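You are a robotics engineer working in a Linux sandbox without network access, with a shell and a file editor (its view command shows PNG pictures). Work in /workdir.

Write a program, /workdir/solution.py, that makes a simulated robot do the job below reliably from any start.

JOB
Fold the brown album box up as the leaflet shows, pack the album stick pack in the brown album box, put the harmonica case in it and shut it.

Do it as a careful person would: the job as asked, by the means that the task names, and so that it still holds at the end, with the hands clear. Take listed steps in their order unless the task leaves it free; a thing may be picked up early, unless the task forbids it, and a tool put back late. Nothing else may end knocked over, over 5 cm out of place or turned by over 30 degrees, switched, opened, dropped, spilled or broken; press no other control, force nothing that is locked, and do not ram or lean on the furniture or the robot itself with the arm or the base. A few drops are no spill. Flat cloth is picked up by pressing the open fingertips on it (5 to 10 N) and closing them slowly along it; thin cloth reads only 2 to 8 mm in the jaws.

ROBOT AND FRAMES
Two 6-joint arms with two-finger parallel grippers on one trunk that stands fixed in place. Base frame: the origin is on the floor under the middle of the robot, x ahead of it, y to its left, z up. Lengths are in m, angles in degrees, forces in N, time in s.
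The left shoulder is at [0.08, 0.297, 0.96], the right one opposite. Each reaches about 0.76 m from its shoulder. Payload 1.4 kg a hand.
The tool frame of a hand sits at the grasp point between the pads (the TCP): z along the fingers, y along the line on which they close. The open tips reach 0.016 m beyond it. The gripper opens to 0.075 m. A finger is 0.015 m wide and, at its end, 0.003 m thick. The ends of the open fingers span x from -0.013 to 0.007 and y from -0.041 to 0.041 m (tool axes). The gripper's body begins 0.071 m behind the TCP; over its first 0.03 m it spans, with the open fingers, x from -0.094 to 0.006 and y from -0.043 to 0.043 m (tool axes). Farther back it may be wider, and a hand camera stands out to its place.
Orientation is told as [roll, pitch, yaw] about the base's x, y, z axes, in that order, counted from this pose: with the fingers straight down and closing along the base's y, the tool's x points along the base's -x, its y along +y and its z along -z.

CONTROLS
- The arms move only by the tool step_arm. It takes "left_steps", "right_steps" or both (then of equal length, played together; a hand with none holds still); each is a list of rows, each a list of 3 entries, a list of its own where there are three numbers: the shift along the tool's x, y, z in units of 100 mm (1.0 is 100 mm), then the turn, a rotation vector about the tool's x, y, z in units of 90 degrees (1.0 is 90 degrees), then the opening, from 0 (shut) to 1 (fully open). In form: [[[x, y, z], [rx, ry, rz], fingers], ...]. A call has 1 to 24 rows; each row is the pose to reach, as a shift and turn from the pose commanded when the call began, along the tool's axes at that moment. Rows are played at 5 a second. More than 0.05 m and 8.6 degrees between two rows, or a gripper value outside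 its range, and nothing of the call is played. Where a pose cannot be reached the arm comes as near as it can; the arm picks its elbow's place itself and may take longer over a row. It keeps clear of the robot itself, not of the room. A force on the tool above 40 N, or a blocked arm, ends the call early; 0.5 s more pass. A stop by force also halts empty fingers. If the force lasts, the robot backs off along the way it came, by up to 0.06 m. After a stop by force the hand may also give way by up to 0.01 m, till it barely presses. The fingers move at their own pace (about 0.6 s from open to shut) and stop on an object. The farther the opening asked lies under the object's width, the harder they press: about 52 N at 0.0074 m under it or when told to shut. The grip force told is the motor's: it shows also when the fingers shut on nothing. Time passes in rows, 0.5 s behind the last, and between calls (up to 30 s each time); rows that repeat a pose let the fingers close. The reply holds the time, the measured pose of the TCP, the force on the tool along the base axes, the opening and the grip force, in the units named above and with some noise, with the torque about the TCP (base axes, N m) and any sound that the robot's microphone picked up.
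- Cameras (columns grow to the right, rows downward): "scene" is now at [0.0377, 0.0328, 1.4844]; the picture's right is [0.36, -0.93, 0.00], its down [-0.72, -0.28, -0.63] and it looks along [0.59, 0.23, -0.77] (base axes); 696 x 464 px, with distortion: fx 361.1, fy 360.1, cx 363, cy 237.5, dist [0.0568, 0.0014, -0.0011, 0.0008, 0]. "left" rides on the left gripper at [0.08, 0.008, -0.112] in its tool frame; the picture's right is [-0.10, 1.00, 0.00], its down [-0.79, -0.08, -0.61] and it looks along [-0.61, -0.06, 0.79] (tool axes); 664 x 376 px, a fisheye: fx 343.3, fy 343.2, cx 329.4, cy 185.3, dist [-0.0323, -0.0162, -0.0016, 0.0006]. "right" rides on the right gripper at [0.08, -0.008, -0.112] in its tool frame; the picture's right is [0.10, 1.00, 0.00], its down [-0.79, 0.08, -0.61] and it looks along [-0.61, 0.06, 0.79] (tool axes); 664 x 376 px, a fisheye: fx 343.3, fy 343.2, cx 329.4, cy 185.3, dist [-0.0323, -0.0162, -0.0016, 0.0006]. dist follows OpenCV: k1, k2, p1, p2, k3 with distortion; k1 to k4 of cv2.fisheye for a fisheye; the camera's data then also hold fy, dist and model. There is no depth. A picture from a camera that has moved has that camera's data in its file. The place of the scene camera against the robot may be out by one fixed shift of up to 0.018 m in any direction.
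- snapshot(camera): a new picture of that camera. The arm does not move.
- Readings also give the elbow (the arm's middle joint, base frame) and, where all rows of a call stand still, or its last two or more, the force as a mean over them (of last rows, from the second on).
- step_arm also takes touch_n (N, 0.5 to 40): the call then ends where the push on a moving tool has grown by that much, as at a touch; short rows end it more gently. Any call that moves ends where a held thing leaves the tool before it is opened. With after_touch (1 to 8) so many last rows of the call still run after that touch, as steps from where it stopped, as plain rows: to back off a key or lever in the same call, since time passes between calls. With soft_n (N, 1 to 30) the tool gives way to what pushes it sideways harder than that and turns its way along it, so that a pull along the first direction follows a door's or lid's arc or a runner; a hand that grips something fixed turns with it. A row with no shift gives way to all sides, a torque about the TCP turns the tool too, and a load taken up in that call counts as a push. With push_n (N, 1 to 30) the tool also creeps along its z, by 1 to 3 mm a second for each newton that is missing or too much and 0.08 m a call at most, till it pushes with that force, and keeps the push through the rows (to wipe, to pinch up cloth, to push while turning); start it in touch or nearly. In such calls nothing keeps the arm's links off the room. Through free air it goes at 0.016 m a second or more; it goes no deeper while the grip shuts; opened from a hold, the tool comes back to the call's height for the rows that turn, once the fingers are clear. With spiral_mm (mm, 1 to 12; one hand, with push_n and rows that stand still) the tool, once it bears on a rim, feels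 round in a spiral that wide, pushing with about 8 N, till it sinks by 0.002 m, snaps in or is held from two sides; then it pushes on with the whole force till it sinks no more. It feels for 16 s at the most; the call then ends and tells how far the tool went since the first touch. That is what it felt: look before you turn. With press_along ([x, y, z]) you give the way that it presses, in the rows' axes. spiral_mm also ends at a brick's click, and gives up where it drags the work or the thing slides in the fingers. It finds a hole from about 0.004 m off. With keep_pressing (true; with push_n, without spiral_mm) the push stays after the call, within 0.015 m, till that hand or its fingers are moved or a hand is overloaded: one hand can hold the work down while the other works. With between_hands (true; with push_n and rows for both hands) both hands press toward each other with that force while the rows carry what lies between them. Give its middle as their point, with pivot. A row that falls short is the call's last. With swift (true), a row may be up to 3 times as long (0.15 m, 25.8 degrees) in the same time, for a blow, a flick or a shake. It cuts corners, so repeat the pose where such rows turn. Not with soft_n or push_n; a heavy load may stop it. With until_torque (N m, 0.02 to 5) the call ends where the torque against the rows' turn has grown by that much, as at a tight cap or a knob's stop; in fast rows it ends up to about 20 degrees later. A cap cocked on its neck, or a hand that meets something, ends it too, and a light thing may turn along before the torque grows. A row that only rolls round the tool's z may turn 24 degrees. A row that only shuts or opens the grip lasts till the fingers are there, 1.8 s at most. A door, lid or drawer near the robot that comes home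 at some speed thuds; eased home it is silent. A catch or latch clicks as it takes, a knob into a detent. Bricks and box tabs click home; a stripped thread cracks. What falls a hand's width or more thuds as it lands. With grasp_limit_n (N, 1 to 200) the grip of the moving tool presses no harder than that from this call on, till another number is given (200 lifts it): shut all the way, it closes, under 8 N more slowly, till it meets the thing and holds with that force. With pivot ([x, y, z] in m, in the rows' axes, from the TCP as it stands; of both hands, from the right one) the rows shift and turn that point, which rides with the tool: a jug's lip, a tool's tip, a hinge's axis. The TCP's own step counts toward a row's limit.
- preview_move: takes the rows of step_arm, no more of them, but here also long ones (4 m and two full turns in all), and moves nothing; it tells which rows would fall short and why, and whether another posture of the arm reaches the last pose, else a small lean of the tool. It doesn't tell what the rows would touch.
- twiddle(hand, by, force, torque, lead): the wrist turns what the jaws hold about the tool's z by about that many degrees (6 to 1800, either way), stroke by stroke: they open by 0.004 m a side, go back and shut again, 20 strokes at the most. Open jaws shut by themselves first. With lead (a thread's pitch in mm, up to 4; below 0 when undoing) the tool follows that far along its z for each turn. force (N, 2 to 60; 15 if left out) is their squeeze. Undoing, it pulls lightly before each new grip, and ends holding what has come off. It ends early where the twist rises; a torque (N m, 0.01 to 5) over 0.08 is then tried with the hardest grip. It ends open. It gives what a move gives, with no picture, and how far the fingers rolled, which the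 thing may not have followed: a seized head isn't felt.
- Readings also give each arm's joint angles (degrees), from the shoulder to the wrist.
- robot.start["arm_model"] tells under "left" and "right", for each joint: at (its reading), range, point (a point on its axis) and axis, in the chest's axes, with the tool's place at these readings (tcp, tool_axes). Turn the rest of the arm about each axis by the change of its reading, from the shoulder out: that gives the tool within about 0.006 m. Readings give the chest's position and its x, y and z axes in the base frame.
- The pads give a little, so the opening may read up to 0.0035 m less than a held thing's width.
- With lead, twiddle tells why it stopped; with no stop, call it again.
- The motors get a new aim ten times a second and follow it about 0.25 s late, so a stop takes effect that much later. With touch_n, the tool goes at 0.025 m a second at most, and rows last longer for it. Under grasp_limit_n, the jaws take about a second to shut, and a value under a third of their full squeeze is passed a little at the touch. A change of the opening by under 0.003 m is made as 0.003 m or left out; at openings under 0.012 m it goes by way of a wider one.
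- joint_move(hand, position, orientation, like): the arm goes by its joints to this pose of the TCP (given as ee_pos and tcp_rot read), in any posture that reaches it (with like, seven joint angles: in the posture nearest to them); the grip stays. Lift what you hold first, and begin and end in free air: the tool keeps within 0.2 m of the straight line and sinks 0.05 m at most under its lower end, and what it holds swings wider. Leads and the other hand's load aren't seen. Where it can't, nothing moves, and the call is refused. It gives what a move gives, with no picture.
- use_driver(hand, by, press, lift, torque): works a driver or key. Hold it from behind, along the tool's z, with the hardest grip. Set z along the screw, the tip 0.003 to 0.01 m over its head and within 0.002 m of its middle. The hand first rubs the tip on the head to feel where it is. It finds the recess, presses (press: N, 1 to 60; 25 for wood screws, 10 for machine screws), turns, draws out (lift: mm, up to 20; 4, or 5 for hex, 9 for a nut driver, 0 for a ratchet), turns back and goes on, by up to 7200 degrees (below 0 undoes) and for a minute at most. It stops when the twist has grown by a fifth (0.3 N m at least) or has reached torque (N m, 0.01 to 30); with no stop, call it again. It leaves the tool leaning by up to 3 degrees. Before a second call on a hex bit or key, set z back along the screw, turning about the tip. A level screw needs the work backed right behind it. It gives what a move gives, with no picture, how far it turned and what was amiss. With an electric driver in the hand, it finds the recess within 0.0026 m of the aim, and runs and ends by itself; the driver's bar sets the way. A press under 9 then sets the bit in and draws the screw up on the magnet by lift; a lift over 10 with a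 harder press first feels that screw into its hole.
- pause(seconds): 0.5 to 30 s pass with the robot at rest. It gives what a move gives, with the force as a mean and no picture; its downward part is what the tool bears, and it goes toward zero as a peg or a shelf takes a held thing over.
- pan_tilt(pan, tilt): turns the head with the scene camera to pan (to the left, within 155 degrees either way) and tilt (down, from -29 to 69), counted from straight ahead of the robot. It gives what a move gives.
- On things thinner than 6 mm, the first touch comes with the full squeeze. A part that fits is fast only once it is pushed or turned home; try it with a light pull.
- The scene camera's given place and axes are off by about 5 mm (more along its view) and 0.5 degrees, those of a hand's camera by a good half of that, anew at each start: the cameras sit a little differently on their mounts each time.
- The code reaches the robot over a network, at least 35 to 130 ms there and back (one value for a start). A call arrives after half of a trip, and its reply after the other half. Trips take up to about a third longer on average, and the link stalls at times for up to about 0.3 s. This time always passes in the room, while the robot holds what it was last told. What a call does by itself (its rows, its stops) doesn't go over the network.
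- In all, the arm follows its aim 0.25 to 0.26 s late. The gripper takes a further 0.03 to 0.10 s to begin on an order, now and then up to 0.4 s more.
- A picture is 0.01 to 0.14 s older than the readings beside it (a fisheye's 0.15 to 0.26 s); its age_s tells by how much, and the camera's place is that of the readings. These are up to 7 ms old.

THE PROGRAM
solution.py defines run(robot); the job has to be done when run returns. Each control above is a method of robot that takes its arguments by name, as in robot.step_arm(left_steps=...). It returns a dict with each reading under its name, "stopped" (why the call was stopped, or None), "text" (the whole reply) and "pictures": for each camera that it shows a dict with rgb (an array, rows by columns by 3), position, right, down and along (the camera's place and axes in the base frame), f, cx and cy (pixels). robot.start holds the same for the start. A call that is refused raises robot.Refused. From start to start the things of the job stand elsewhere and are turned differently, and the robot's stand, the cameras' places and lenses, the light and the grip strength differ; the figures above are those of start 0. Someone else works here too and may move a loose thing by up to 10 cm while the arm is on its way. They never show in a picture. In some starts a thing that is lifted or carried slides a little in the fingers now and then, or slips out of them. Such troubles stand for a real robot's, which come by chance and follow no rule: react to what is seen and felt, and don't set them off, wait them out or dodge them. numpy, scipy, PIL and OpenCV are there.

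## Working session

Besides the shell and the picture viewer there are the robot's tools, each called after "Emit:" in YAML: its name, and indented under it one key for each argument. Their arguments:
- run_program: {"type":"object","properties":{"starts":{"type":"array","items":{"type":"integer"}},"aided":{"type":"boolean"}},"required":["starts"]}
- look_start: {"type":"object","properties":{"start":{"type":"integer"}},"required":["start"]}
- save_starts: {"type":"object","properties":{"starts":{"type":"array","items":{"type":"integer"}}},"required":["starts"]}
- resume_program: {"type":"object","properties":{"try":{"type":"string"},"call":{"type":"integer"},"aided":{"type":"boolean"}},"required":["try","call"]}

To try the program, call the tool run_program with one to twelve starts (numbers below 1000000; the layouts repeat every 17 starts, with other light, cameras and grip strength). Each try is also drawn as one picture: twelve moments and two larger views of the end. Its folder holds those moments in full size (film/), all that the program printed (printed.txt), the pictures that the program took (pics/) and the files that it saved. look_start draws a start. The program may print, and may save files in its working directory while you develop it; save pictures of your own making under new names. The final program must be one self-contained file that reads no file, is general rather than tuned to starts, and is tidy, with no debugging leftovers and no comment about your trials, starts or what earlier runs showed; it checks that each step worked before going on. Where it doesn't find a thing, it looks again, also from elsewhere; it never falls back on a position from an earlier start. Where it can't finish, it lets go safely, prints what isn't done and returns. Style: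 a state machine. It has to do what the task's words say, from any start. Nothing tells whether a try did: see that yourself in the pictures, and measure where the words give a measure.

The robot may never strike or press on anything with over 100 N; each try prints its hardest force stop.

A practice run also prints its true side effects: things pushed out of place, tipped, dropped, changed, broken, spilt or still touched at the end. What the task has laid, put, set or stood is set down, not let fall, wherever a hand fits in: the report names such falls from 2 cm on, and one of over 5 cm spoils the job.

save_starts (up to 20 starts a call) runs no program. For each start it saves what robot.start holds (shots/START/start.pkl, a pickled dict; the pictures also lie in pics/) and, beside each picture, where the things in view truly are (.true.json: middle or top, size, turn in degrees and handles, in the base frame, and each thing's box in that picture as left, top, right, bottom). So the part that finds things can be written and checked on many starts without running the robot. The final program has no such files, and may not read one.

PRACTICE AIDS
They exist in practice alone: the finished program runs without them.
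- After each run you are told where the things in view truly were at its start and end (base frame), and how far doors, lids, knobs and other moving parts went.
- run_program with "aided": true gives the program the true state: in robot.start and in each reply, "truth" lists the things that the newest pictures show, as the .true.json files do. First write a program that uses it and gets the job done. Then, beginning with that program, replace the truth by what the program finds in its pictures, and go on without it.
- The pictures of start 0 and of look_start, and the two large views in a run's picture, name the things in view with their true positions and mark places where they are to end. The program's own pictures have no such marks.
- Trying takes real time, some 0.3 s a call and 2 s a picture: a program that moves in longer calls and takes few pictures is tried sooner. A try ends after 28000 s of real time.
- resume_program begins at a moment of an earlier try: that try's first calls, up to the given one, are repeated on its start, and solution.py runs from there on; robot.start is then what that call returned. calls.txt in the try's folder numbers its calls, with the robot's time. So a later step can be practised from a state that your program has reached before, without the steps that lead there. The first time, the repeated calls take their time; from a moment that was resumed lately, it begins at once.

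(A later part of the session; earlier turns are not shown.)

Emit:
run_program:
  starts: [148,153,154,155,156,157,158,160,162,164]

```text
start 148: the program ran to its end; ended at 1057 s after 528 calls; force stops 3, the hardest at 40 N; side effects: none; picture: runs/105_start148/film.png
truly, at the start (base frame, m): brown album box middle [0.347, 0.128, 0.741], turned 41.0 degrees; album stick pack middle [0.537, -0.05, 0.749], turned 77.0 degrees; brown album box inside top [0.346, 0.129, 0.743], turned 41.0 degrees; harmonica case middle [0.631, 0.054, 0.751], turned -36.0 degrees; brown album box back wall middle [0.277, 0.208, 0.741], turned to -0.0 degrees (shut 90.0, open 0.0); brown album box right back ear middle [0.368, 0.287, 0.741], turned to 0.0 degrees (shut 90.0, open 0.0); brown album box right side middle [0.438, 0.208, 0.741], turned to 0.0 degrees (shut 90.0, open 0.0); brown album box lid middle [0.21, 0.284, 0.741], turned to 0.0 degrees (shut 90.0, open 0.0); brown album box right lid wing middle [0.292, 0.359, 0.741], turned to 0.0 degrees (shut 90.0, open 0.0); brown album box left back ear middle [0.186, 0.128, 0.741], turned to 0.0 degrees (shut 90.0, open 0.0); brown album box front wall middle [0.417, 0.048, 0.741], turned to -0.0 degrees (shut 90.0, open 0.0); brown album box left side middle [0.256, 0.048, 0.741], turned to 0.0 degrees (shut 90.0, open 0.0); brown album box right front ear middle [0.509, 0.127, 0.741], turned to -0.0 degrees (shut 90.0, open 0.0); brown album box wall top middle [0.435, 0.027, 0.741], turned to -0.0 degrees (shut 90.0, open 0.0); brown album box left lid wing middle [0.125, 0.213, 0.741], turned to 0.0 degrees (shut 90.0, open 0.0); brown album box inner wall middle [0.453, 0.006, 0.741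], turned to 0.0 degrees (shut 90.0, open 0.0)
truly, at the end (base frame, m): brown album box middle [0.493, -0.03, 0.741], turned 26.0 degrees; album stick pack middle [0.457, -0.043, 0.752], turned 115.0 degrees; brown album box inside top [0.493, -0.029, 0.743], turned 26.0 degrees; harmonica case middle [0.516, -0.002, 0.754], turned -66.0 degrees; album box leaflet middle [0.531, 0.425, 0.873], turned -45.0 degrees; teal band t-shirt middle [0.077, 0.811, 0.776], its own corners (two of the hem, then the upper outer ends) [[0.017, 0.863, 0.745], [0.074, 0.818, 0.745], [0.042, 0.706, 0.745], [0.092, 0.904, 0.745]], the middle of its top edge [0.12, 0.735, 0.749], 21% lying open; shirt basket middle [0.068, 0.806, 0.785], turned -135.0 degrees
truly, parts that move: brown album box back wall turns from 90 (shut) to 0 (open) degrees: -0 at the start, -1.6 to 90.5 on the way, 87.6 at the end; brown album box right back ear turns from 90 (shut) to 0 (open) degrees: 0 at the start, -11.9 to 158 on the way, 89.4 at the end; brown album box right side turns from 90 (shut) to 0 (open) degrees: 0 at the start, 0 to 141.7 on the way, 89.7 at the end; brown album box lid turns from 90 (shut) to 0 (open) degrees: 0 at the start, -0.1 to 94.9 on the way, 94.9 at the end; brown album box right lid wing turns from 90 (shut) to 0 (open) degrees: 0 at the start, 0 to 159.3 on the way, 93.3 at the end; brown album box left back ear turns from 90 (shut) to 0 (open) degrees: 0 at the start, -9.8 to 158.1 on the way, 89.4 at the end; brown album box front wall turns from 90 (shut) to 0 (open) degrees: -0 at the start, -0 to 91.1 on the way, 89.4 at the end; brown album box left side turns from 90 (shut) to 0 (open) degrees: 0 at the start, 0 to 140.7 on the way, 89.9 at the end
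The box is folded, packed and shut.

start 153: the program ran to its end; ended at 1109 s after 575 calls; force stops 3, the hardest at 40 N; side effects: none; picture: runs/105_start153/film.png
truly, at the start (base frame, m): brown album box middle [0.436, 0.229, 0.741], turned 41.0 degrees; album stick pack middle [0.543, -0.026, 0.749], turned 178.0 degrees; brown album box inside top [0.435, 0.23, 0.743], turned 41.0 degrees; harmonica case middle [0.638, 0.041, 0.751], turned -84.0 degrees; brown album box left back ear middle [0.275, 0.23, 0.741], turned to 0.0 degrees (shut 90.0, open 0.0); brown album box left side middle [0.344, 0.15, 0.741], turned to 0.0 degrees (shut 90.0, open 0.0); brown album box back wall middle [0.366, 0.309, 0.741], turned to -0.0 degrees (shut 90.0, open 0.0); brown album box left lid wing middle [0.214, 0.316, 0.741], turned to 0.0 degrees (shut 90.0, open 0.0); brown album box lid middle [0.3, 0.386, 0.741], turned to 0.0 degrees (shut 90.0, open 0.0); brown album box left front ear middle [0.415, 0.069, 0.741], turned to -0.0 degrees (shut 90.0, open 0.0); brown album box front wall middle [0.505, 0.149, 0.741], turned to -0.0 degrees (shut 90.0, open 0.0); brown album box right back ear middle [0.458, 0.388, 0.741], turned to 0.0 degrees (shut 90.0, open 0.0); brown album box wall top middle [0.524, 0.128, 0.741], turned to -0.0 degrees (shut 90.0, open 0.0); brown album box right side middle [0.527, 0.308, 0.741], turned to 0.0 degrees (shut 90.0, open 0.0); brown album box inner wall middle [0.542, 0.107, 0.741], turned to 0.0 degrees (shut 90.0, open 0.0); brown album box right lid wing middle [0.382, 0.461, 0.741], turned to 0.0 degrees (shut 90.0, open 0.0)
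truly, at the end (base frame, m): brown album box middle [0.505, 0.042, 0.741], turned 30.0 degrees; album stick pack middle [0.471, 0.038, 0.752], turned 119.0 degrees; brown album box inside top [0.504, 0.043, 0.743], turned 30.0 degrees; harmonica case middle [0.531, 0.071, 0.754], turned -61.0 degrees; album box leaflet middle [0.57, 0.463, 0.873], turned -46.0 degrees; teal band t-shirt middle [0.112, 0.846, 0.776], its own corners (two of the hem, then the upper outer ends) [[0.053, 0.899, 0.745], [0.11, 0.853, 0.745], [0.077, 0.741, 0.745], [0.128, 0.939, 0.745]], the middle of its top edge [0.155, 0.77, 0.749], 21% lying open; shirt basket middle [0.103, 0.841, 0.785], turned -135.0 degrees
truly, parts that move: brown album box left back ear turns from 90 (shut) to 0 (open) degrees: 0 at the start, -4.6 to 164.5 on the way, 89.4 at the end; brown album box left side turns from 90 (shut) to 0 (open) degrees: 0 at the start, 0 to 137.7 on the way, 90 at the end; brown album box back wall turns from 90 (shut) to 0 (open) degrees: -0 at the start, -1 to 90.7 on the way, 87.6 at the end; brown album box left lid wing turns from 90 (shut) to 0 (open) degrees: 0 at the start, 0 to 162.7 on the way, 95.5 at the end; brown album box lid turns from 90 (shut) to 0 (open) degrees: 0 at the start, -4 to 94.9 on the way, 94.9 at the end; brown album box left front ear turns from 90 (shut) to 0 (open) degrees: -0 at the start, -4.5 to 142.5 on the way, 89.6 at the end; brown album box front wall turns from 90 (shut) to 0 (open) degrees: -0 at the start, -0 to 91.4 on the way, 89.5 at the end; brown album box right back ear turns from 90 (shut) to 0 (open) degrees: 0 at the start, -5.2 to 158.5 on the way, 89.7 at the end
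The box is folded, packed and shut.

start 154: the program ran to its end; ended at 1595 s after 816 calls; force stops 1, the hardest at 40 N; side effects: none; picture: runs/105_start154/film.png
truly, at the start (base frame, m): brown album box middle [0.481, 0.075, 0.741], turned 52.0 degrees; album stick pack middle [0.709, -0.166, 0.749], turned -33.0 degrees; brown album box inside top [0.48, 0.076, 0.743], turned 52.0 degrees; harmonica case middle [0.709, -0.038, 0.751], turned 41.0 degrees; brown album box lid flap middle [0.242, 0.262, 0.741], turned to 0.0 degrees (shut 90.0, open 0.0); brown album box right lid wing middle [0.384, 0.292, 0.741], turned to 0.0 degrees (shut 90.0, open 0.0); teal band t-shirt middle [0.218, 0.74, 0.776], its own corners (two of the hem, then the upper outer ends) [[0.159, 0.793, 0.745], [0.216, 0.747, 0.745], [0.183, 0.635, 0.745], [0.234, 0.833, 0.745]], the middle of its top edge [0.261, 0.664, 0.749], 21% lying open; shirt basket middle [0.209, 0.735, 0.785], turned -135.0 degrees; brown album box lid middle [0.318, 0.202, 0.741], turned to 0.0 degrees (shut 90.0, open 0.0); brown album box right back ear middle [0.472, 0.235, 0.741], turned to 0.0 degrees (shut 90.0, open 0.0); brown album box left lid wing middle [0.247, 0.117, 0.741], turned to 0.0 degrees (shut 90.0, open 0.0); brown album box back wall middle [0.397, 0.14, 0.741], turned to -0.0 degrees (shut 90.0, open 0.0)
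truly, at the end (base frame, m): brown album box middle [0.466, 0.059, 0.741], turned 27.0 degrees; album stick pack middle [0.429, 0.053, 0.752], turned -65.0 degrees; brown album box inside top [0.465, 0.061, 0.743], turned 27.0 degrees; harmonica case middle [0.493, 0.083, 0.754], turned -65.0 degrees; teal band t-shirt middle [0.216, 0.746, 0.776], its own corners (two of the hem, then the upper outer ends) [[0.157, 0.8, 0.745], [0.214, 0.754, 0.745], [0.18, 0.642, 0.745], [0.233, 0.839, 0.745]], the middle of its top edge [0.258, 0.67, 0.749], 20% lying open; shirt basket middle [0.207, 0.742, 0.785], turned -136.0 degrees
truly, parts that move: brown album box lid flap turns from 90 (shut) to 0 (open) degrees: 0 at the start, 0 to 108.1 on the way, 84.8 at the end; brown album box right lid wing turns from 90 (shut) to 0 (open) degrees: 0 at the start, 0 to 161.7 on the way, 94.9 at the end; brown album box lid turns from 90 (shut) to 0 (open) degrees: 0 at the start, -4 to 94.9 on the way, 94.9 at the end; brown album box right back ear turns from 90 (shut) to 0 (open) degrees: 0 at the start, -10.4 to 157.3 on the way, 89.5 at the end; brown album box left lid wing turns from 90 (shut) to 0 (open) degrees: 0 at the start, 0 to 161.8 on the way, 95 at the end; brown album box back wall turns from 90 (shut) to 0 (open) degrees: -0 at the start, -1.1 to 90.5 on the way, 87.6 at the end; brown album box left side turns from 90 (shut) to 0 (open) degrees: 0 at the start, 0 to 139.8 on the way, 89.7 at the end; brown album box left back ear turns from 90 (shut) to 0 (open) degrees: 0 at the start, -7.8 to 157.8 on the way, 89.4 at the end
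The box is folded, packed and shut.

start 155: the program ran to its end; ended at 1165 s after 557 calls; force stops 1, the hardest at 40 N; side effects: none; picture: runs/105_start155/film.png
truly, at the start (base frame, m): brown album box middle [0.349, 0.063, 0.741], turned 42.0 degrees; album stick pack middle [0.507, -0.15, 0.749], turned 166.0 degrees; brown album box inside top [0.348, 0.064, 0.743], turned 42.0 degrees; harmonica case middle [0.6, -0.013, 0.751], turned 167.0 degrees; brown album box right back ear middle [0.368, 0.222, 0.741], turned to 0.0 degrees (shut 90.0, open 0.0); brown album box back wall middle [0.278, 0.142, 0.741], turned to -0.0 degrees (shut 90.0, open 0.0); brown album box right side middle [0.439, 0.144, 0.741], turned to 0.0 degrees (shut 90.0, open 0.0); brown album box right lid wing middle [0.29, 0.293, 0.741], turned to 0.0 degrees (shut 90.0, open 0.0); brown album box lid middle [0.21, 0.217, 0.741], turned to 0.0 degrees (shut 90.0, open 0.0); album box leaflet middle [0.495, 0.389, 0.873], turned -45.0 degrees; brown album box right front ear middle [0.511, 0.064, 0.741], turned to -0.0 degrees (shut 90.0, open 0.0); brown album box left front ear middle [0.331, -0.098, 0.741], turned to -0.0 degrees (shut 90.0, open 0.0); brown album box left back ear middle [0.188, 0.06, 0.741], turned to 0.0 degrees (shut 90.0, open 0.0); brown album box front wall middle [0.42, -0.016, 0.741], turned to -0.0 degrees (shut 90.0, open 0.0); brown album box left side middle [0.259, -0.018, 0.741], turned to 0.0 degrees (shut 90.0, open 0.0); brown album box wall top middle [0.439, -0.037, 0.741], turned to -0.0 degrees (shut 90.0, open 0.0)
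truly, at the end (base frame, m): brown album box middle [0.481, -0.049, 0.741], turned 25.0 degrees; album stick pack middle [0.44, -0.057, 0.752], turned -71.0 degrees; brown album box inside top [0.48, -0.047, 0.743], turned 25.0 degrees; harmonica case middle [0.502, -0.021, 0.754], turned 113.0 degrees; album box leaflet middle [0.496, 0.39, 0.873], turned -45.0 degrees; teal band t-shirt middle [0.041, 0.775, 0.776], its own corners (two of the hem, then the upper outer ends) [[-0.018, 0.828, 0.745], [0.039, 0.783, 0.745], [0.006, 0.671, 0.745], [0.057, 0.868, 0.745]], the middle of its top edge [0.084, 0.699, 0.749], 21% lying open; shirt basket middle [0.032, 0.771, 0.785], turned -135.0 degrees
truly, parts that move: brown album box right back ear turns from 90 (shut) to 0 (open) degrees: 0 at the start, -10.9 to 157.1 on the way, 89.5 at the end; brown album box back wall turns from 90 (shut) to 0 (open) degrees: -0 at the start, -1.5 to 90.5 on the way, 87.6 at the end; brown album box right side turns from 90 (shut) to 0 (open) degrees: 0 at the start, 0 to 139.8 on the way, 89.6 at the end; brown album box right lid wing turns from 90 (shut) to 0 (open) degrees: 0 at the start, 0 to 157.9 on the way, 92.6 at the end; brown album box lid turns from 90 (shut) to 0 (open) degrees: 0 at the start, -0.1 to 94.6 on the way, 94.6 at the end; brown album box right front ear turns from 90 (shut) to 0 (open) degrees: -0 at the start, -10.9 to 146 on the way, 89.6 at the end; brown album box left front ear turns from 90 (shut) to 0 (open) degrees: -0 at the start, -12.1 to 147.7 on the way, 89.6 at the end; brown album box left back ear turns from 90 (shut) to 0 (open) degrees: 0 at the start, -12 to 153.7 on the way, 89.4 at the end
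The box is folded, packed and shut.

start 156: the program ran to its end; ended at 1203 s after 593 calls; force stops 2, the hardest at 40 N; side effects: none; picture: runs/105_start156/film.png
truly, at the start (base frame, m): brown album box middle [0.417, 0.083, 0.741], turned 57.0 degrees; album stick pack middle [0.533, -0.17, 0.749], turned -127.0 degrees; brown album box inside top [0.415, 0.084, 0.743], turned 57.0 degrees; harmonica case middle [0.644, -0.05, 0.751], turned -38.0 degrees; brown album box back wall middle [0.327, 0.14, 0.741], turned to -0.0 degrees (shut 90.0, open 0.0); brown album box left back ear middle [0.262, 0.038, 0.741], turned to 0.0 degrees (shut 90.0, open 0.0); brown album box lid middle [0.242, 0.194, 0.741], turned to 0.0 degrees (shut 90.0, open 0.0); brown album box left lid wing middle [0.18, 0.102, 0.741], turned to 0.0 degrees (shut 90.0, open 0.0); brown album box left side middle [0.352, -0.019, 0.741], turned to 0.0 degrees (shut 90.0, open 0.0); brown album box right back ear middle [0.393, 0.242, 0.741], turned to 0.0 degrees (shut 90.0, open 0.0); brown album box right lid wing middle [0.299, 0.289, 0.741], turned to 0.0 degrees (shut 90.0, open 0.0); brown album box right side middle [0.482, 0.185, 0.741], turned to 0.0 degrees (shut 90.0, open 0.0); brown album box lid flap middle [0.16, 0.246, 0.741], turned to 0.0 degrees (shut 90.0, open 0.0); brown album box front wall middle [0.506, 0.026, 0.741], turned to -0.0 degrees (shut 90.0, open 0.0); brown album box left front ear middle [0.442, -0.077, 0.741], turned to -0.0 degrees (shut 90.0, open 0.0); brown album box wall top middle [0.53, 0.011, 0.741], turned to -0.0 degrees (shut 90.0, open 0.0)
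truly, at the end (base frame, m): brown album box middle [0.48, -0.075, 0.741], turned 27.0 degrees; album stick pack middle [0.441, -0.09, 0.752], turned -62.0 degrees; brown album box inside top [0.479, -0.073, 0.743], turned 27.0 degrees; harmonica case middle [0.509, -0.055, 0.754], turned 120.0 degrees; shirt basket middle [0.103, 0.7, 0.785], turned -135.0 degrees
truly, parts that move: brown album box back wall turns from 90 (shut) to 0 (open) degrees: -0 at the start, -0.7 to 90.5 on the way, 87.6 at the end; brown album box left back ear turns from 90 (shut) to 0 (open) degrees: 0 at the start, -13.2 to 152.5 on the way, 89.4 at the end; brown album box lid turns from 90 (shut) to 0 (open) degrees: 0 at the start, -3.6 to 94.9 on the way, 94.9 at the end; brown album box left lid wing turns from 90 (shut) to 0 (open) degrees: 0 at the start, 0 to 159.6 on the way, 94 at the end; brown album box left side turns from 90 (shut) to 0 (open) degrees: 0 at the start, 0 to 142.3 on the way, 89.7 at the end; brown album box right back ear turns from 90 (shut) to 0 (open) degrees: 0 at the start, -12.6 to 158.5 on the way, 89.4 at the end; brown album box right lid wing turns from 90 (shut) to 0 (open) degrees: 0 at the start, 0 to 161.1 on the way, 94.6 at the end; brown album box right side turns from 90 (shut) to 0 (open) degrees: 0 at the start, 0 to 142 on the way, 89.7 at the end
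The box is folded, packed and shut.

start 157: the program ran to its end; ended at 1063 s after 521 calls; force stops 0; side effects: none; picture: runs/105_start157/film.png
truly, at the start (base frame, m): brown album box middle [0.345, 0.139, 0.741], turned 53.0 degrees; album stick pack middle [0.515, -0.06, 0.749], turned 87.0 degrees; brown album box inside top [0.344, 0.14, 0.743], turned 53.0 degrees; harmonica case middle [0.607, -0.002, 0.751], turned -37.0 degrees; brown album box back wall middle [0.26, 0.204, 0.741], turned to -0.0 degrees (shut 90.0, open 0.0); brown album box right side middle [0.418, 0.235, 0.741], turned to 0.0 degrees (shut 90.0, open 0.0); brown album box right back ear middle [0.334, 0.299, 0.741], turned to 0.0 degrees (shut 90.0, open 0.0); brown album box front wall middle [0.429, 0.075, 0.741], turned to -0.0 degrees (shut 90.0, open 0.0); brown album box left front ear middle [0.357, -0.022, 0.741], turned to -0.0 degrees (shut 90.0, open 0.0); brown album box left side middle [0.271, 0.043, 0.741], turned to 0.0 degrees (shut 90.0, open 0.0); brown album box right front ear middle [0.504, 0.17, 0.741], turned to -0.0 degrees (shut 90.0, open 0.0); brown album box wall top middle [0.451, 0.058, 0.741], turned to -0.0 degrees (shut 90.0, open 0.0); brown album box left back ear middle [0.187, 0.107, 0.741], turned to 0.0 degrees (shut 90.0, open 0.0); brown album box lid middle [0.18, 0.265, 0.741], turned to 0.0 degrees (shut 90.0, open 0.0); album box leaflet middle [0.495, 0.389, 0.873], turned -45.0 degrees; brown album box inner wall middle [0.473, 0.041, 0.741], turned to 0.0 degrees (shut 90.0, open 0.0)
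truly, at the end (base frame, m): brown album box middle [0.475, -0.079, 0.741], turned 27.0 degrees; album stick pack middle [0.438, -0.095, 0.752], turned 117.0 degrees; brown album box inside top [0.474, -0.078, 0.743], turned 27.0 degrees; harmonica case middle [0.502, -0.058, 0.754], turned 116.0 degrees; album box leaflet middle [0.495, 0.389, 0.873], turned -45.0 degrees; teal band t-shirt middle [0.041, 0.775, 0.776], its own corners (two of the hem, then the upper outer ends) [[-0.018, 0.828, 0.745], [0.039, 0.783, 0.745], [0.006, 0.671, 0.745], [0.057, 0.868, 0.745]], the middle of its top edge [0.084, 0.699, 0.749], 21% lying open; shirt basket middle [0.032, 0.771, 0.785], turned -135.0 degrees
truly, parts that move: brown album box back wall turns from 90 (shut) to 0 (open) degrees: -0 at the start, -1.7 to 90.5 on the way, 87.6 at the end; brown album box right side turns from 90 (shut) to 0 (open) degrees: 0 at the start, 0 to 141.5 on the way, 89.7 at the end; brown album box right back ear turns from 90 (shut) to 0 (open) degrees: 0 at the start, -14.3 to 157.5 on the way, 89.4 at the end; brown album box front wall turns from 90 (shut) to 0 (open) degrees: -0 at the start, -0 to 91.1 on the way, 89.4 at the end; brown album box left front ear turns from 90 (shut) to 0 (open) degrees: -0 at the start, -12.3 to 147.5 on the way, 89.6 at the end; brown album box left side turns from 90 (shut) to 0 (open) degrees: 0 at the start, 0 to 140.5 on the way, 89.9 at the end; brown album box right front ear turns from 90 (shut) to 0 (open) degrees: -0 at the start, -14.4 to 144.8 on the way, 89.6 at the end; brown album box wall top turns from 90 (shut) to 0 (open) degrees: -0 at the start, -0.1 to 96.7 on the way, 88.6 at the end
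The box is folded, packed and shut.

start 158: the program ran to its end; ended at 1008 s after 507 calls; force stops 1, the hardest at 40 N; side effects: none; picture: runs/105_start158/film.png
truly, at the start (base frame, m): brown album box middle [0.358, 0.062, 0.741], turned 52.0 degrees; album stick pack middle [0.585, -0.154, 0.749], turned 17.0 degrees; brown album box inside top [0.357, 0.063, 0.743], turned 52.0 degrees; harmonica case middle [0.633, -0.07, 0.751], turned -50.0 degrees; brown album box right lid wing middle [0.262, 0.28, 0.741], turned to 0.0 degrees (shut 90.0, open 0.0); album box leaflet middle [0.53, 0.353, 0.873], turned -45.0 degrees; brown album box right back ear middle [0.35, 0.222, 0.741], turned to 0.0 degrees (shut 90.0, open 0.0); brown album box lid flap middle [0.12, 0.251, 0.741], turned to 0.0 degrees (shut 90.0, open 0.0); brown album box lid middle [0.196, 0.191, 0.741], turned to 0.0 degrees (shut 90.0, open 0.0); teal band t-shirt middle [0.077, 0.74, 0.776], its own corners (two of the hem, then the upper outer ends) [[0.017, 0.793, 0.745], [0.074, 0.747, 0.745], [0.042, 0.635, 0.745], [0.092, 0.833, 0.745]], the middle of its top edge [0.12, 0.664, 0.749], 21% lying open; shirt basket middle [0.068, 0.735, 0.785], turned -135.0 degrees; brown album box back wall middle [0.275, 0.128, 0.741], turned to -0.0 degrees (shut 90.0, open 0.0); brown album box right side middle [0.433, 0.157, 0.741], turned to 0.0 degrees (shut 90.0, open 0.0)
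truly, at the end (base frame, m): brown album box middle [0.479, -0.07, 0.741], turned 24.0 degrees; album stick pack middle [0.44, -0.079, 0.752], turned 116.0 degrees; brown album box inside top [0.478, -0.069, 0.743], turned 24.0 degrees; harmonica case middle [0.508, -0.052, 0.754], turned 114.0 degrees; teal band t-shirt middle [0.077, 0.74, 0.776], its own corners (two of the hem, then the upper outer ends) [[0.017, 0.793, 0.745], [0.074, 0.747, 0.745], [0.042, 0.635, 0.745], [0.092, 0.833, 0.745]], the middle of its top edge [0.12, 0.664, 0.749], 21% lying open; shirt basket middle [0.068, 0.735, 0.785], turned -135.0 degrees; album box leaflet middle [0.531, 0.354, 0.873], turned -45.0 degrees
truly, parts that move: brown album box right lid wing turns from 90 (shut) to 0 (open) degrees: 0 at the start, -0.1 to 163.6 on the way, 95.9 at the end; brown album box right back ear turns from 90 (shut) to 0 (open) degrees: 0 at the start, -12.9 to 156.3 on the way, 89.4 at the end; brown album box lid flap turns from 90 (shut) to 0 (open) degrees: 0 at the start, -0.8 to 103.5 on the way, 83.5 at the end; brown album box lid turns from 90 (shut) to 0 (open) degrees: 0 at the start, -4 to 94.6 on the way, 94.6 at the end; brown album box back wall turns from 90 (shut) to 0 (open) degrees: -0 at the start, -0.9 to 90.5 on the way, 87.6 at the end; brown album box right side turns from 90 (shut) to 0 (open) degrees: 0 at the start, 0 to 142.2 on the way, 89.6 at the end; brown album box left side turns from 90 (shut) to 0 (open) degrees: 0 at the start, 0 to 143.6 on the way, 89.8 at the end; brown album box front wall turns from 90 (shut) to 0 (open) degrees: -0 at the start, -0.2 to 90.8 on the way, 89.5 at the end
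The box is folded, packed and shut.

start 160: the program ran to its end; ended at 1172 s after 611 calls; force stops 0; side effects: none; picture: runs/105_start160/film.png
truly, at the start (base frame, m): brown album box middle [0.431, 0.163, 0.741], turned 17.0 degrees; album stick pack middle [0.396, -0.156, 0.749], turned 145.0 degrees; brown album box inside top [0.43, 0.165, 0.743], turned 17.0 degrees; harmonica case middle [0.489, -0.124, 0.751], turned 87.0 degrees; brown album box back wall middle [0.4, 0.265, 0.741], turned to -0.0 degrees (shut 90.0, open 0.0); brown album box left side middle [0.315, 0.128, 0.741], turned to 0.0 degrees (shut 90.0, open 0.0); brown album box left back ear middle [0.284, 0.229, 0.741], turned to 0.0 degrees (shut 90.0, open 0.0); brown album box front wall middle [0.462, 0.061, 0.741], turned to -0.0 degrees (shut 90.0, open 0.0); brown album box left front ear middle [0.346, 0.025, 0.741], turned to -0.0 degrees (shut 90.0, open 0.0); brown album box right side middle [0.547, 0.198, 0.741], turned to 0.0 degrees (shut 90.0, open 0.0); brown album box lid middle [0.371, 0.362, 0.741], turned to -0.0 degrees (shut 90.0, open 0.0); brown album box right back ear middle [0.516, 0.3, 0.741], turned to 0.0 degrees (shut 90.0, open 0.0); brown album box wall top middle [0.47, 0.035, 0.741], turned to -0.0 degrees (shut 90.0, open 0.0); brown album box left lid wing middle [0.264, 0.332, 0.741], turned to 0.0 degrees (shut 90.0, open 0.0); brown album box inner wall middle [0.478, 0.009, 0.741], turned to -0.0 degrees (shut 90.0, open 0.0); brown album box right front ear middle [0.578, 0.096, 0.741], turned to -0.0 degrees (shut 90.0, open 0.0)
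truly, at the end (base frame, m): brown album box middle [0.484, -0.039, 0.741], turned 29.0 degrees; album stick pack middle [0.447, -0.04, 0.752], turned 119.0 degrees; brown album box inside top [0.483, -0.037, 0.743], turned 29.0 degrees; harmonica case middle [0.512, -0.008, 0.754], turned 121.0 degrees
truly, parts that move: brown album box back wall turns from 90 (shut) to 0 (open) degrees: -0 at the start, -1.2 to 90.5 on the way, 87.6 at the end; brown album box left side turns from 90 (shut) to 0 (open) degrees: 0 at the start, 0 to 138.9 on the way, 89.7 at the end; brown album box left back ear turns from 90 (shut) to 0 (open) degrees: 0 at the start, -9.1 to 150.9 on the way, 89.4 at the end; brown album box front wall turns from 90 (shut) to 0 (open) degrees: -0 at the start, -0 to 91.4 on the way, 89.5 at the end; brown album box left front ear turns from 90 (shut) to 0 (open) degrees: -0 at the start, -9.1 to 148.2 on the way, 89.6 at the end; brown album box right side turns from 90 (shut) to 0 (open) degrees: 0 at the start, 0 to 134.9 on the way, 89.7 at the end; brown album box lid turns from 90 (shut) to 0 (open) degrees: -0 at the start, -4 to 94.9 on the way, 94.9 at the end; brown album box right back ear turns from 90 (shut) to 0 (open) degrees: 0 at the start, -1.1 to 157.4 on the way, 89.6 at the end
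The box is folded, packed and shut.

start 162: the program ran to its end; ended at 1365 s after 703 calls; force stops 2, the hardest at 40 N; side effects: none; picture: runs/105_start162/film.png
truly, at the start (base frame, m): brown album box middle [0.468, 0.118, 0.741], turned 30.0 degrees; album stick pack middle [0.681, -0.094, 0.749], turned 44.0 degrees; brown album box inside top [0.467, 0.12, 0.743], turned 30.0 degrees; harmonica case middle [0.688, 0.019, 0.751], turned -131.0 degrees; brown album box lid flap middle [0.314, 0.38, 0.741], turned to 0.0 degrees (shut 90.0, open 0.0); teal band t-shirt middle [0.183, 0.775, 0.776], its own corners (two of the hem, then the upper outer ends) [[0.123, 0.828, 0.745], [0.18, 0.783, 0.745], [0.148, 0.671, 0.745], [0.198, 0.868, 0.745]], the middle of its top edge [0.226, 0.699, 0.749], 21% lying open; shirt basket middle [0.174, 0.771, 0.785], turned -135.0 degrees; brown album box right lid wing middle [0.457, 0.356, 0.741], turned to 0.0 degrees (shut 90.0, open 0.0); brown album box lid middle [0.363, 0.297, 0.741], turned to 0.0 degrees (shut 90.0, open 0.0); brown album box left lid wing middle [0.266, 0.244, 0.741], turned to 0.0 degrees (shut 90.0, open 0.0); album box leaflet middle [0.636, 0.389, 0.873], turned -45.0 degrees; brown album box right back ear middle [0.519, 0.271, 0.741], turned to 0.0 degrees (shut 90.0, open 0.0); brown album box back wall middle [0.415, 0.21, 0.741], turned to -0.0 degrees (shut 90.0, open 0.0)
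truly, at the end (base frame, m): brown album box middle [0.48, 0.063, 0.741], turned 24.0 degrees; album stick pack middle [0.45, 0.061, 0.752], turned 109.0 degrees; brown album box inside top [0.48, 0.064, 0.743], turned 24.0 degrees; harmonica case middle [0.51, 0.084, 0.754], turned 112.0 degrees; teal band t-shirt middle [0.183, 0.775, 0.776], its own corners (two of the hem, then the upper outer ends) [[0.123, 0.828, 0.745], [0.18, 0.783, 0.745], [0.148, 0.671, 0.745], [0.198, 0.868, 0.745]], the middle of its top edge [0.226, 0.699, 0.749], 21% lying open; shirt basket middle [0.174, 0.771, 0.785], turned -135.0 degrees
truly, parts that move: brown album box lid flap turns from 90 (shut) to 0 (open) degrees: 0 at the start, 0 to 104.1 on the way, 84.8 at the end; brown album box right lid wing turns from 90 (shut) to 0 (open) degrees: 0 at the start, 0 to 170.9 on the way, 100.8 at the end; brown album box lid turns from 90 (shut) to 0 (open) degrees: 0 at the start, -4.1 to 94.9 on the way, 94.9 at the end; brown album box left lid wing turns from 90 (shut) to 0 (open) degrees: 0 at the start, 0 to 151.4 on the way, 88.8 at the end; brown album box right back ear turns from 90 (shut) to 0 (open) degrees: 0 at the start, -5.8 to 158.3 on the way, 89.4 at the end; brown album box back wall turns from 90 (shut) to 0 (open) degrees: -0 at the start, -1.5 to 90.6 on the way, 87.6 at the end; brown album box left side turns from 90 (shut) to 0 (open) degrees: 0 at the start, 0 to 137.2 on the way, 89.7 at the end; brown album box left front ear turns from 90 (shut) to 0 (open) degrees: -0 at the start, -5.5 to 146.2 on the way, 89.6 at the end
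The box is folded, packed and shut.

start 164: the program ran to its end; ended at 1230 s after 643 calls; force stops 0; side effects: none; picture: runs/105_start164/film.png
truly, at the start (base frame, m): brown album box middle [0.4, 0.17, 0.741], turned 61.0 degrees; album stick pack middle [0.555, -0.096, 0.749], turned -173.0 degrees; brown album box inside top [0.398, 0.17, 0.743], turned 61.0 degrees; harmonica case middle [0.646, 0.053, 0.751], turned -166.0 degrees; brown album box back wall middle [0.307, 0.222, 0.741], turned to -0.0 degrees (shut 90.0, open 0.0); brown album box right back ear middle [0.367, 0.327, 0.741], turned to 0.0 degrees (shut 90.0, open 0.0); brown album box right side middle [0.459, 0.275, 0.741], turned to 0.0 degrees (shut 90.0, open 0.0); brown album box lid middle [0.219, 0.271, 0.741], turned to 0.0 degrees (shut 90.0, open 0.0); brown album box right lid wing middle [0.271, 0.37, 0.741], turned to 0.0 degrees (shut 90.0, open 0.0); brown album box left back ear middle [0.248, 0.116, 0.741], turned to 0.0 degrees (shut 90.0, open 0.0); brown album box front wall middle [0.492, 0.117, 0.741], turned to -0.0 degrees (shut 90.0, open 0.0); brown album box left side middle [0.34, 0.064, 0.741], turned to 0.0 degrees (shut 90.0, open 0.0); brown album box right front ear middle [0.553, 0.222, 0.741], turned to -0.0 degrees (shut 90.0, open 0.0); brown album box left lid wing middle [0.162, 0.176, 0.741], turned to 0.0 degrees (shut 90.0, open 0.0); brown album box wall top middle [0.517, 0.104, 0.741], turned to -0.0 degrees (shut 90.0, open 0.0); album box leaflet middle [0.565, 0.46, 0.873], turned -45.0 degrees
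truly, at the end (base frame, m): brown album box middle [0.501, 0.041, 0.741], turned 24.0 degrees; album stick pack middle [0.464, 0.039, 0.752], turned -64.0 degrees; brown album box inside top [0.5, 0.043, 0.743], turned 24.0 degrees; harmonica case middle [0.527, 0.062, 0.754], turned 113.0 degrees; album box leaflet middle [0.566, 0.46, 0.873], turned -45.0 degrees; teal band t-shirt middle [0.112, 0.846, 0.776], its own corners (two of the hem, then the upper outer ends) [[0.053, 0.899, 0.745], [0.109, 0.853, 0.745], [0.077, 0.741, 0.745], [0.127, 0.939, 0.745]], the middle of its top edge [0.155, 0.77, 0.749], 21% lying open; shirt basket middle [0.103, 0.841, 0.785], turned -135.0 degrees
truly, parts that move: brown album box back wall turns from 90 (shut) to 0 (open) degrees: -0 at the start, -1 to 90.6 on the way, 87.6 at the end; brown album box right back ear turns from 90 (shut) to 0 (open) degrees: 0 at the start, -7.1 to 158.2 on the way, 89.4 at the end; brown album box right side turns from 90 (shut) to 0 (open) degrees: 0 at the start, 0 to 139.4 on the way, 89.7 at the end; brown album box lid turns from 90 (shut) to 0 (open) degrees: 0 at the start, -4 to 94.9 on the way, 94.9 at the end; brown album box right lid wing turns from 90 (shut) to 0 (open) degrees: 0 at the start, 0 to 170 on the way, 100.1 at the end; brown album box left back ear turns from 90 (shut) to 0 (open) degrees: 0 at the start, -8.8 to 159 on the way, 89.4 at the end; brown album box front wall turns from 90 (shut) to 0 (open) degrees: -0 at the start, -0 to 91.4 on the way, 89.5 at the end; brown album box left side turns from 90 (shut) to 0 (open) degrees: 0 at the start, 0 to 140.2 on the way, 89.9 at the end
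The box is folded, packed and shut.
```

```bash
cd /workdir && cmp solution.py dev/sol_105.py && echo same && python3 -m py_compile solution.py && echo compiles && wc -l solution.py && ls runs | tail -12
```

```text
same
compiles
2733 solution.py
104_start143
104_start144
105_start148
105_start153
105_start154
105_start155
105_start156
105_start157
105_start158
105_start160
105_start162
105_start164
```

View /workdir/runs/105_start154/film.png

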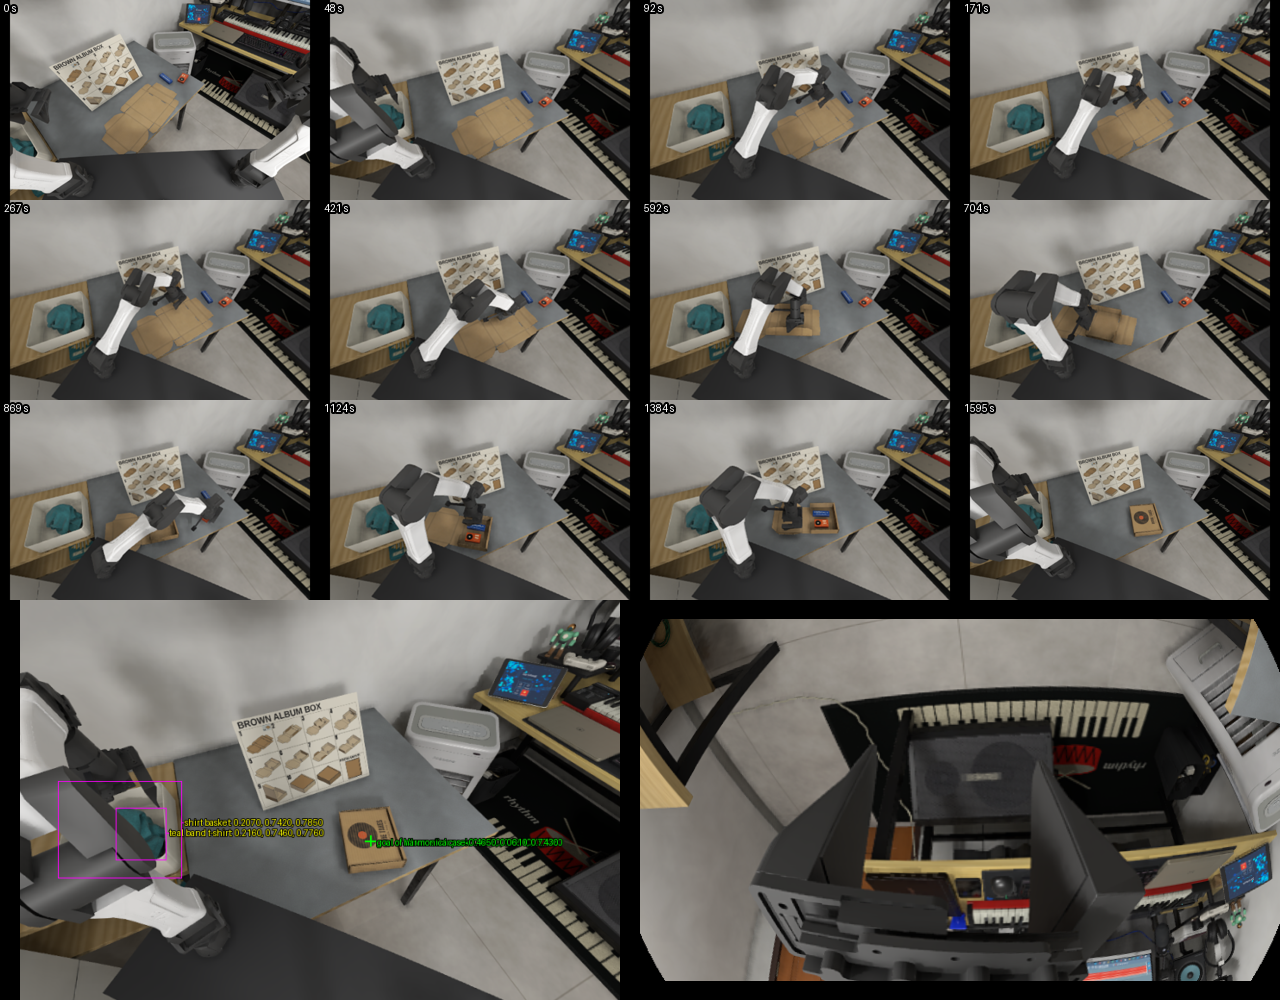

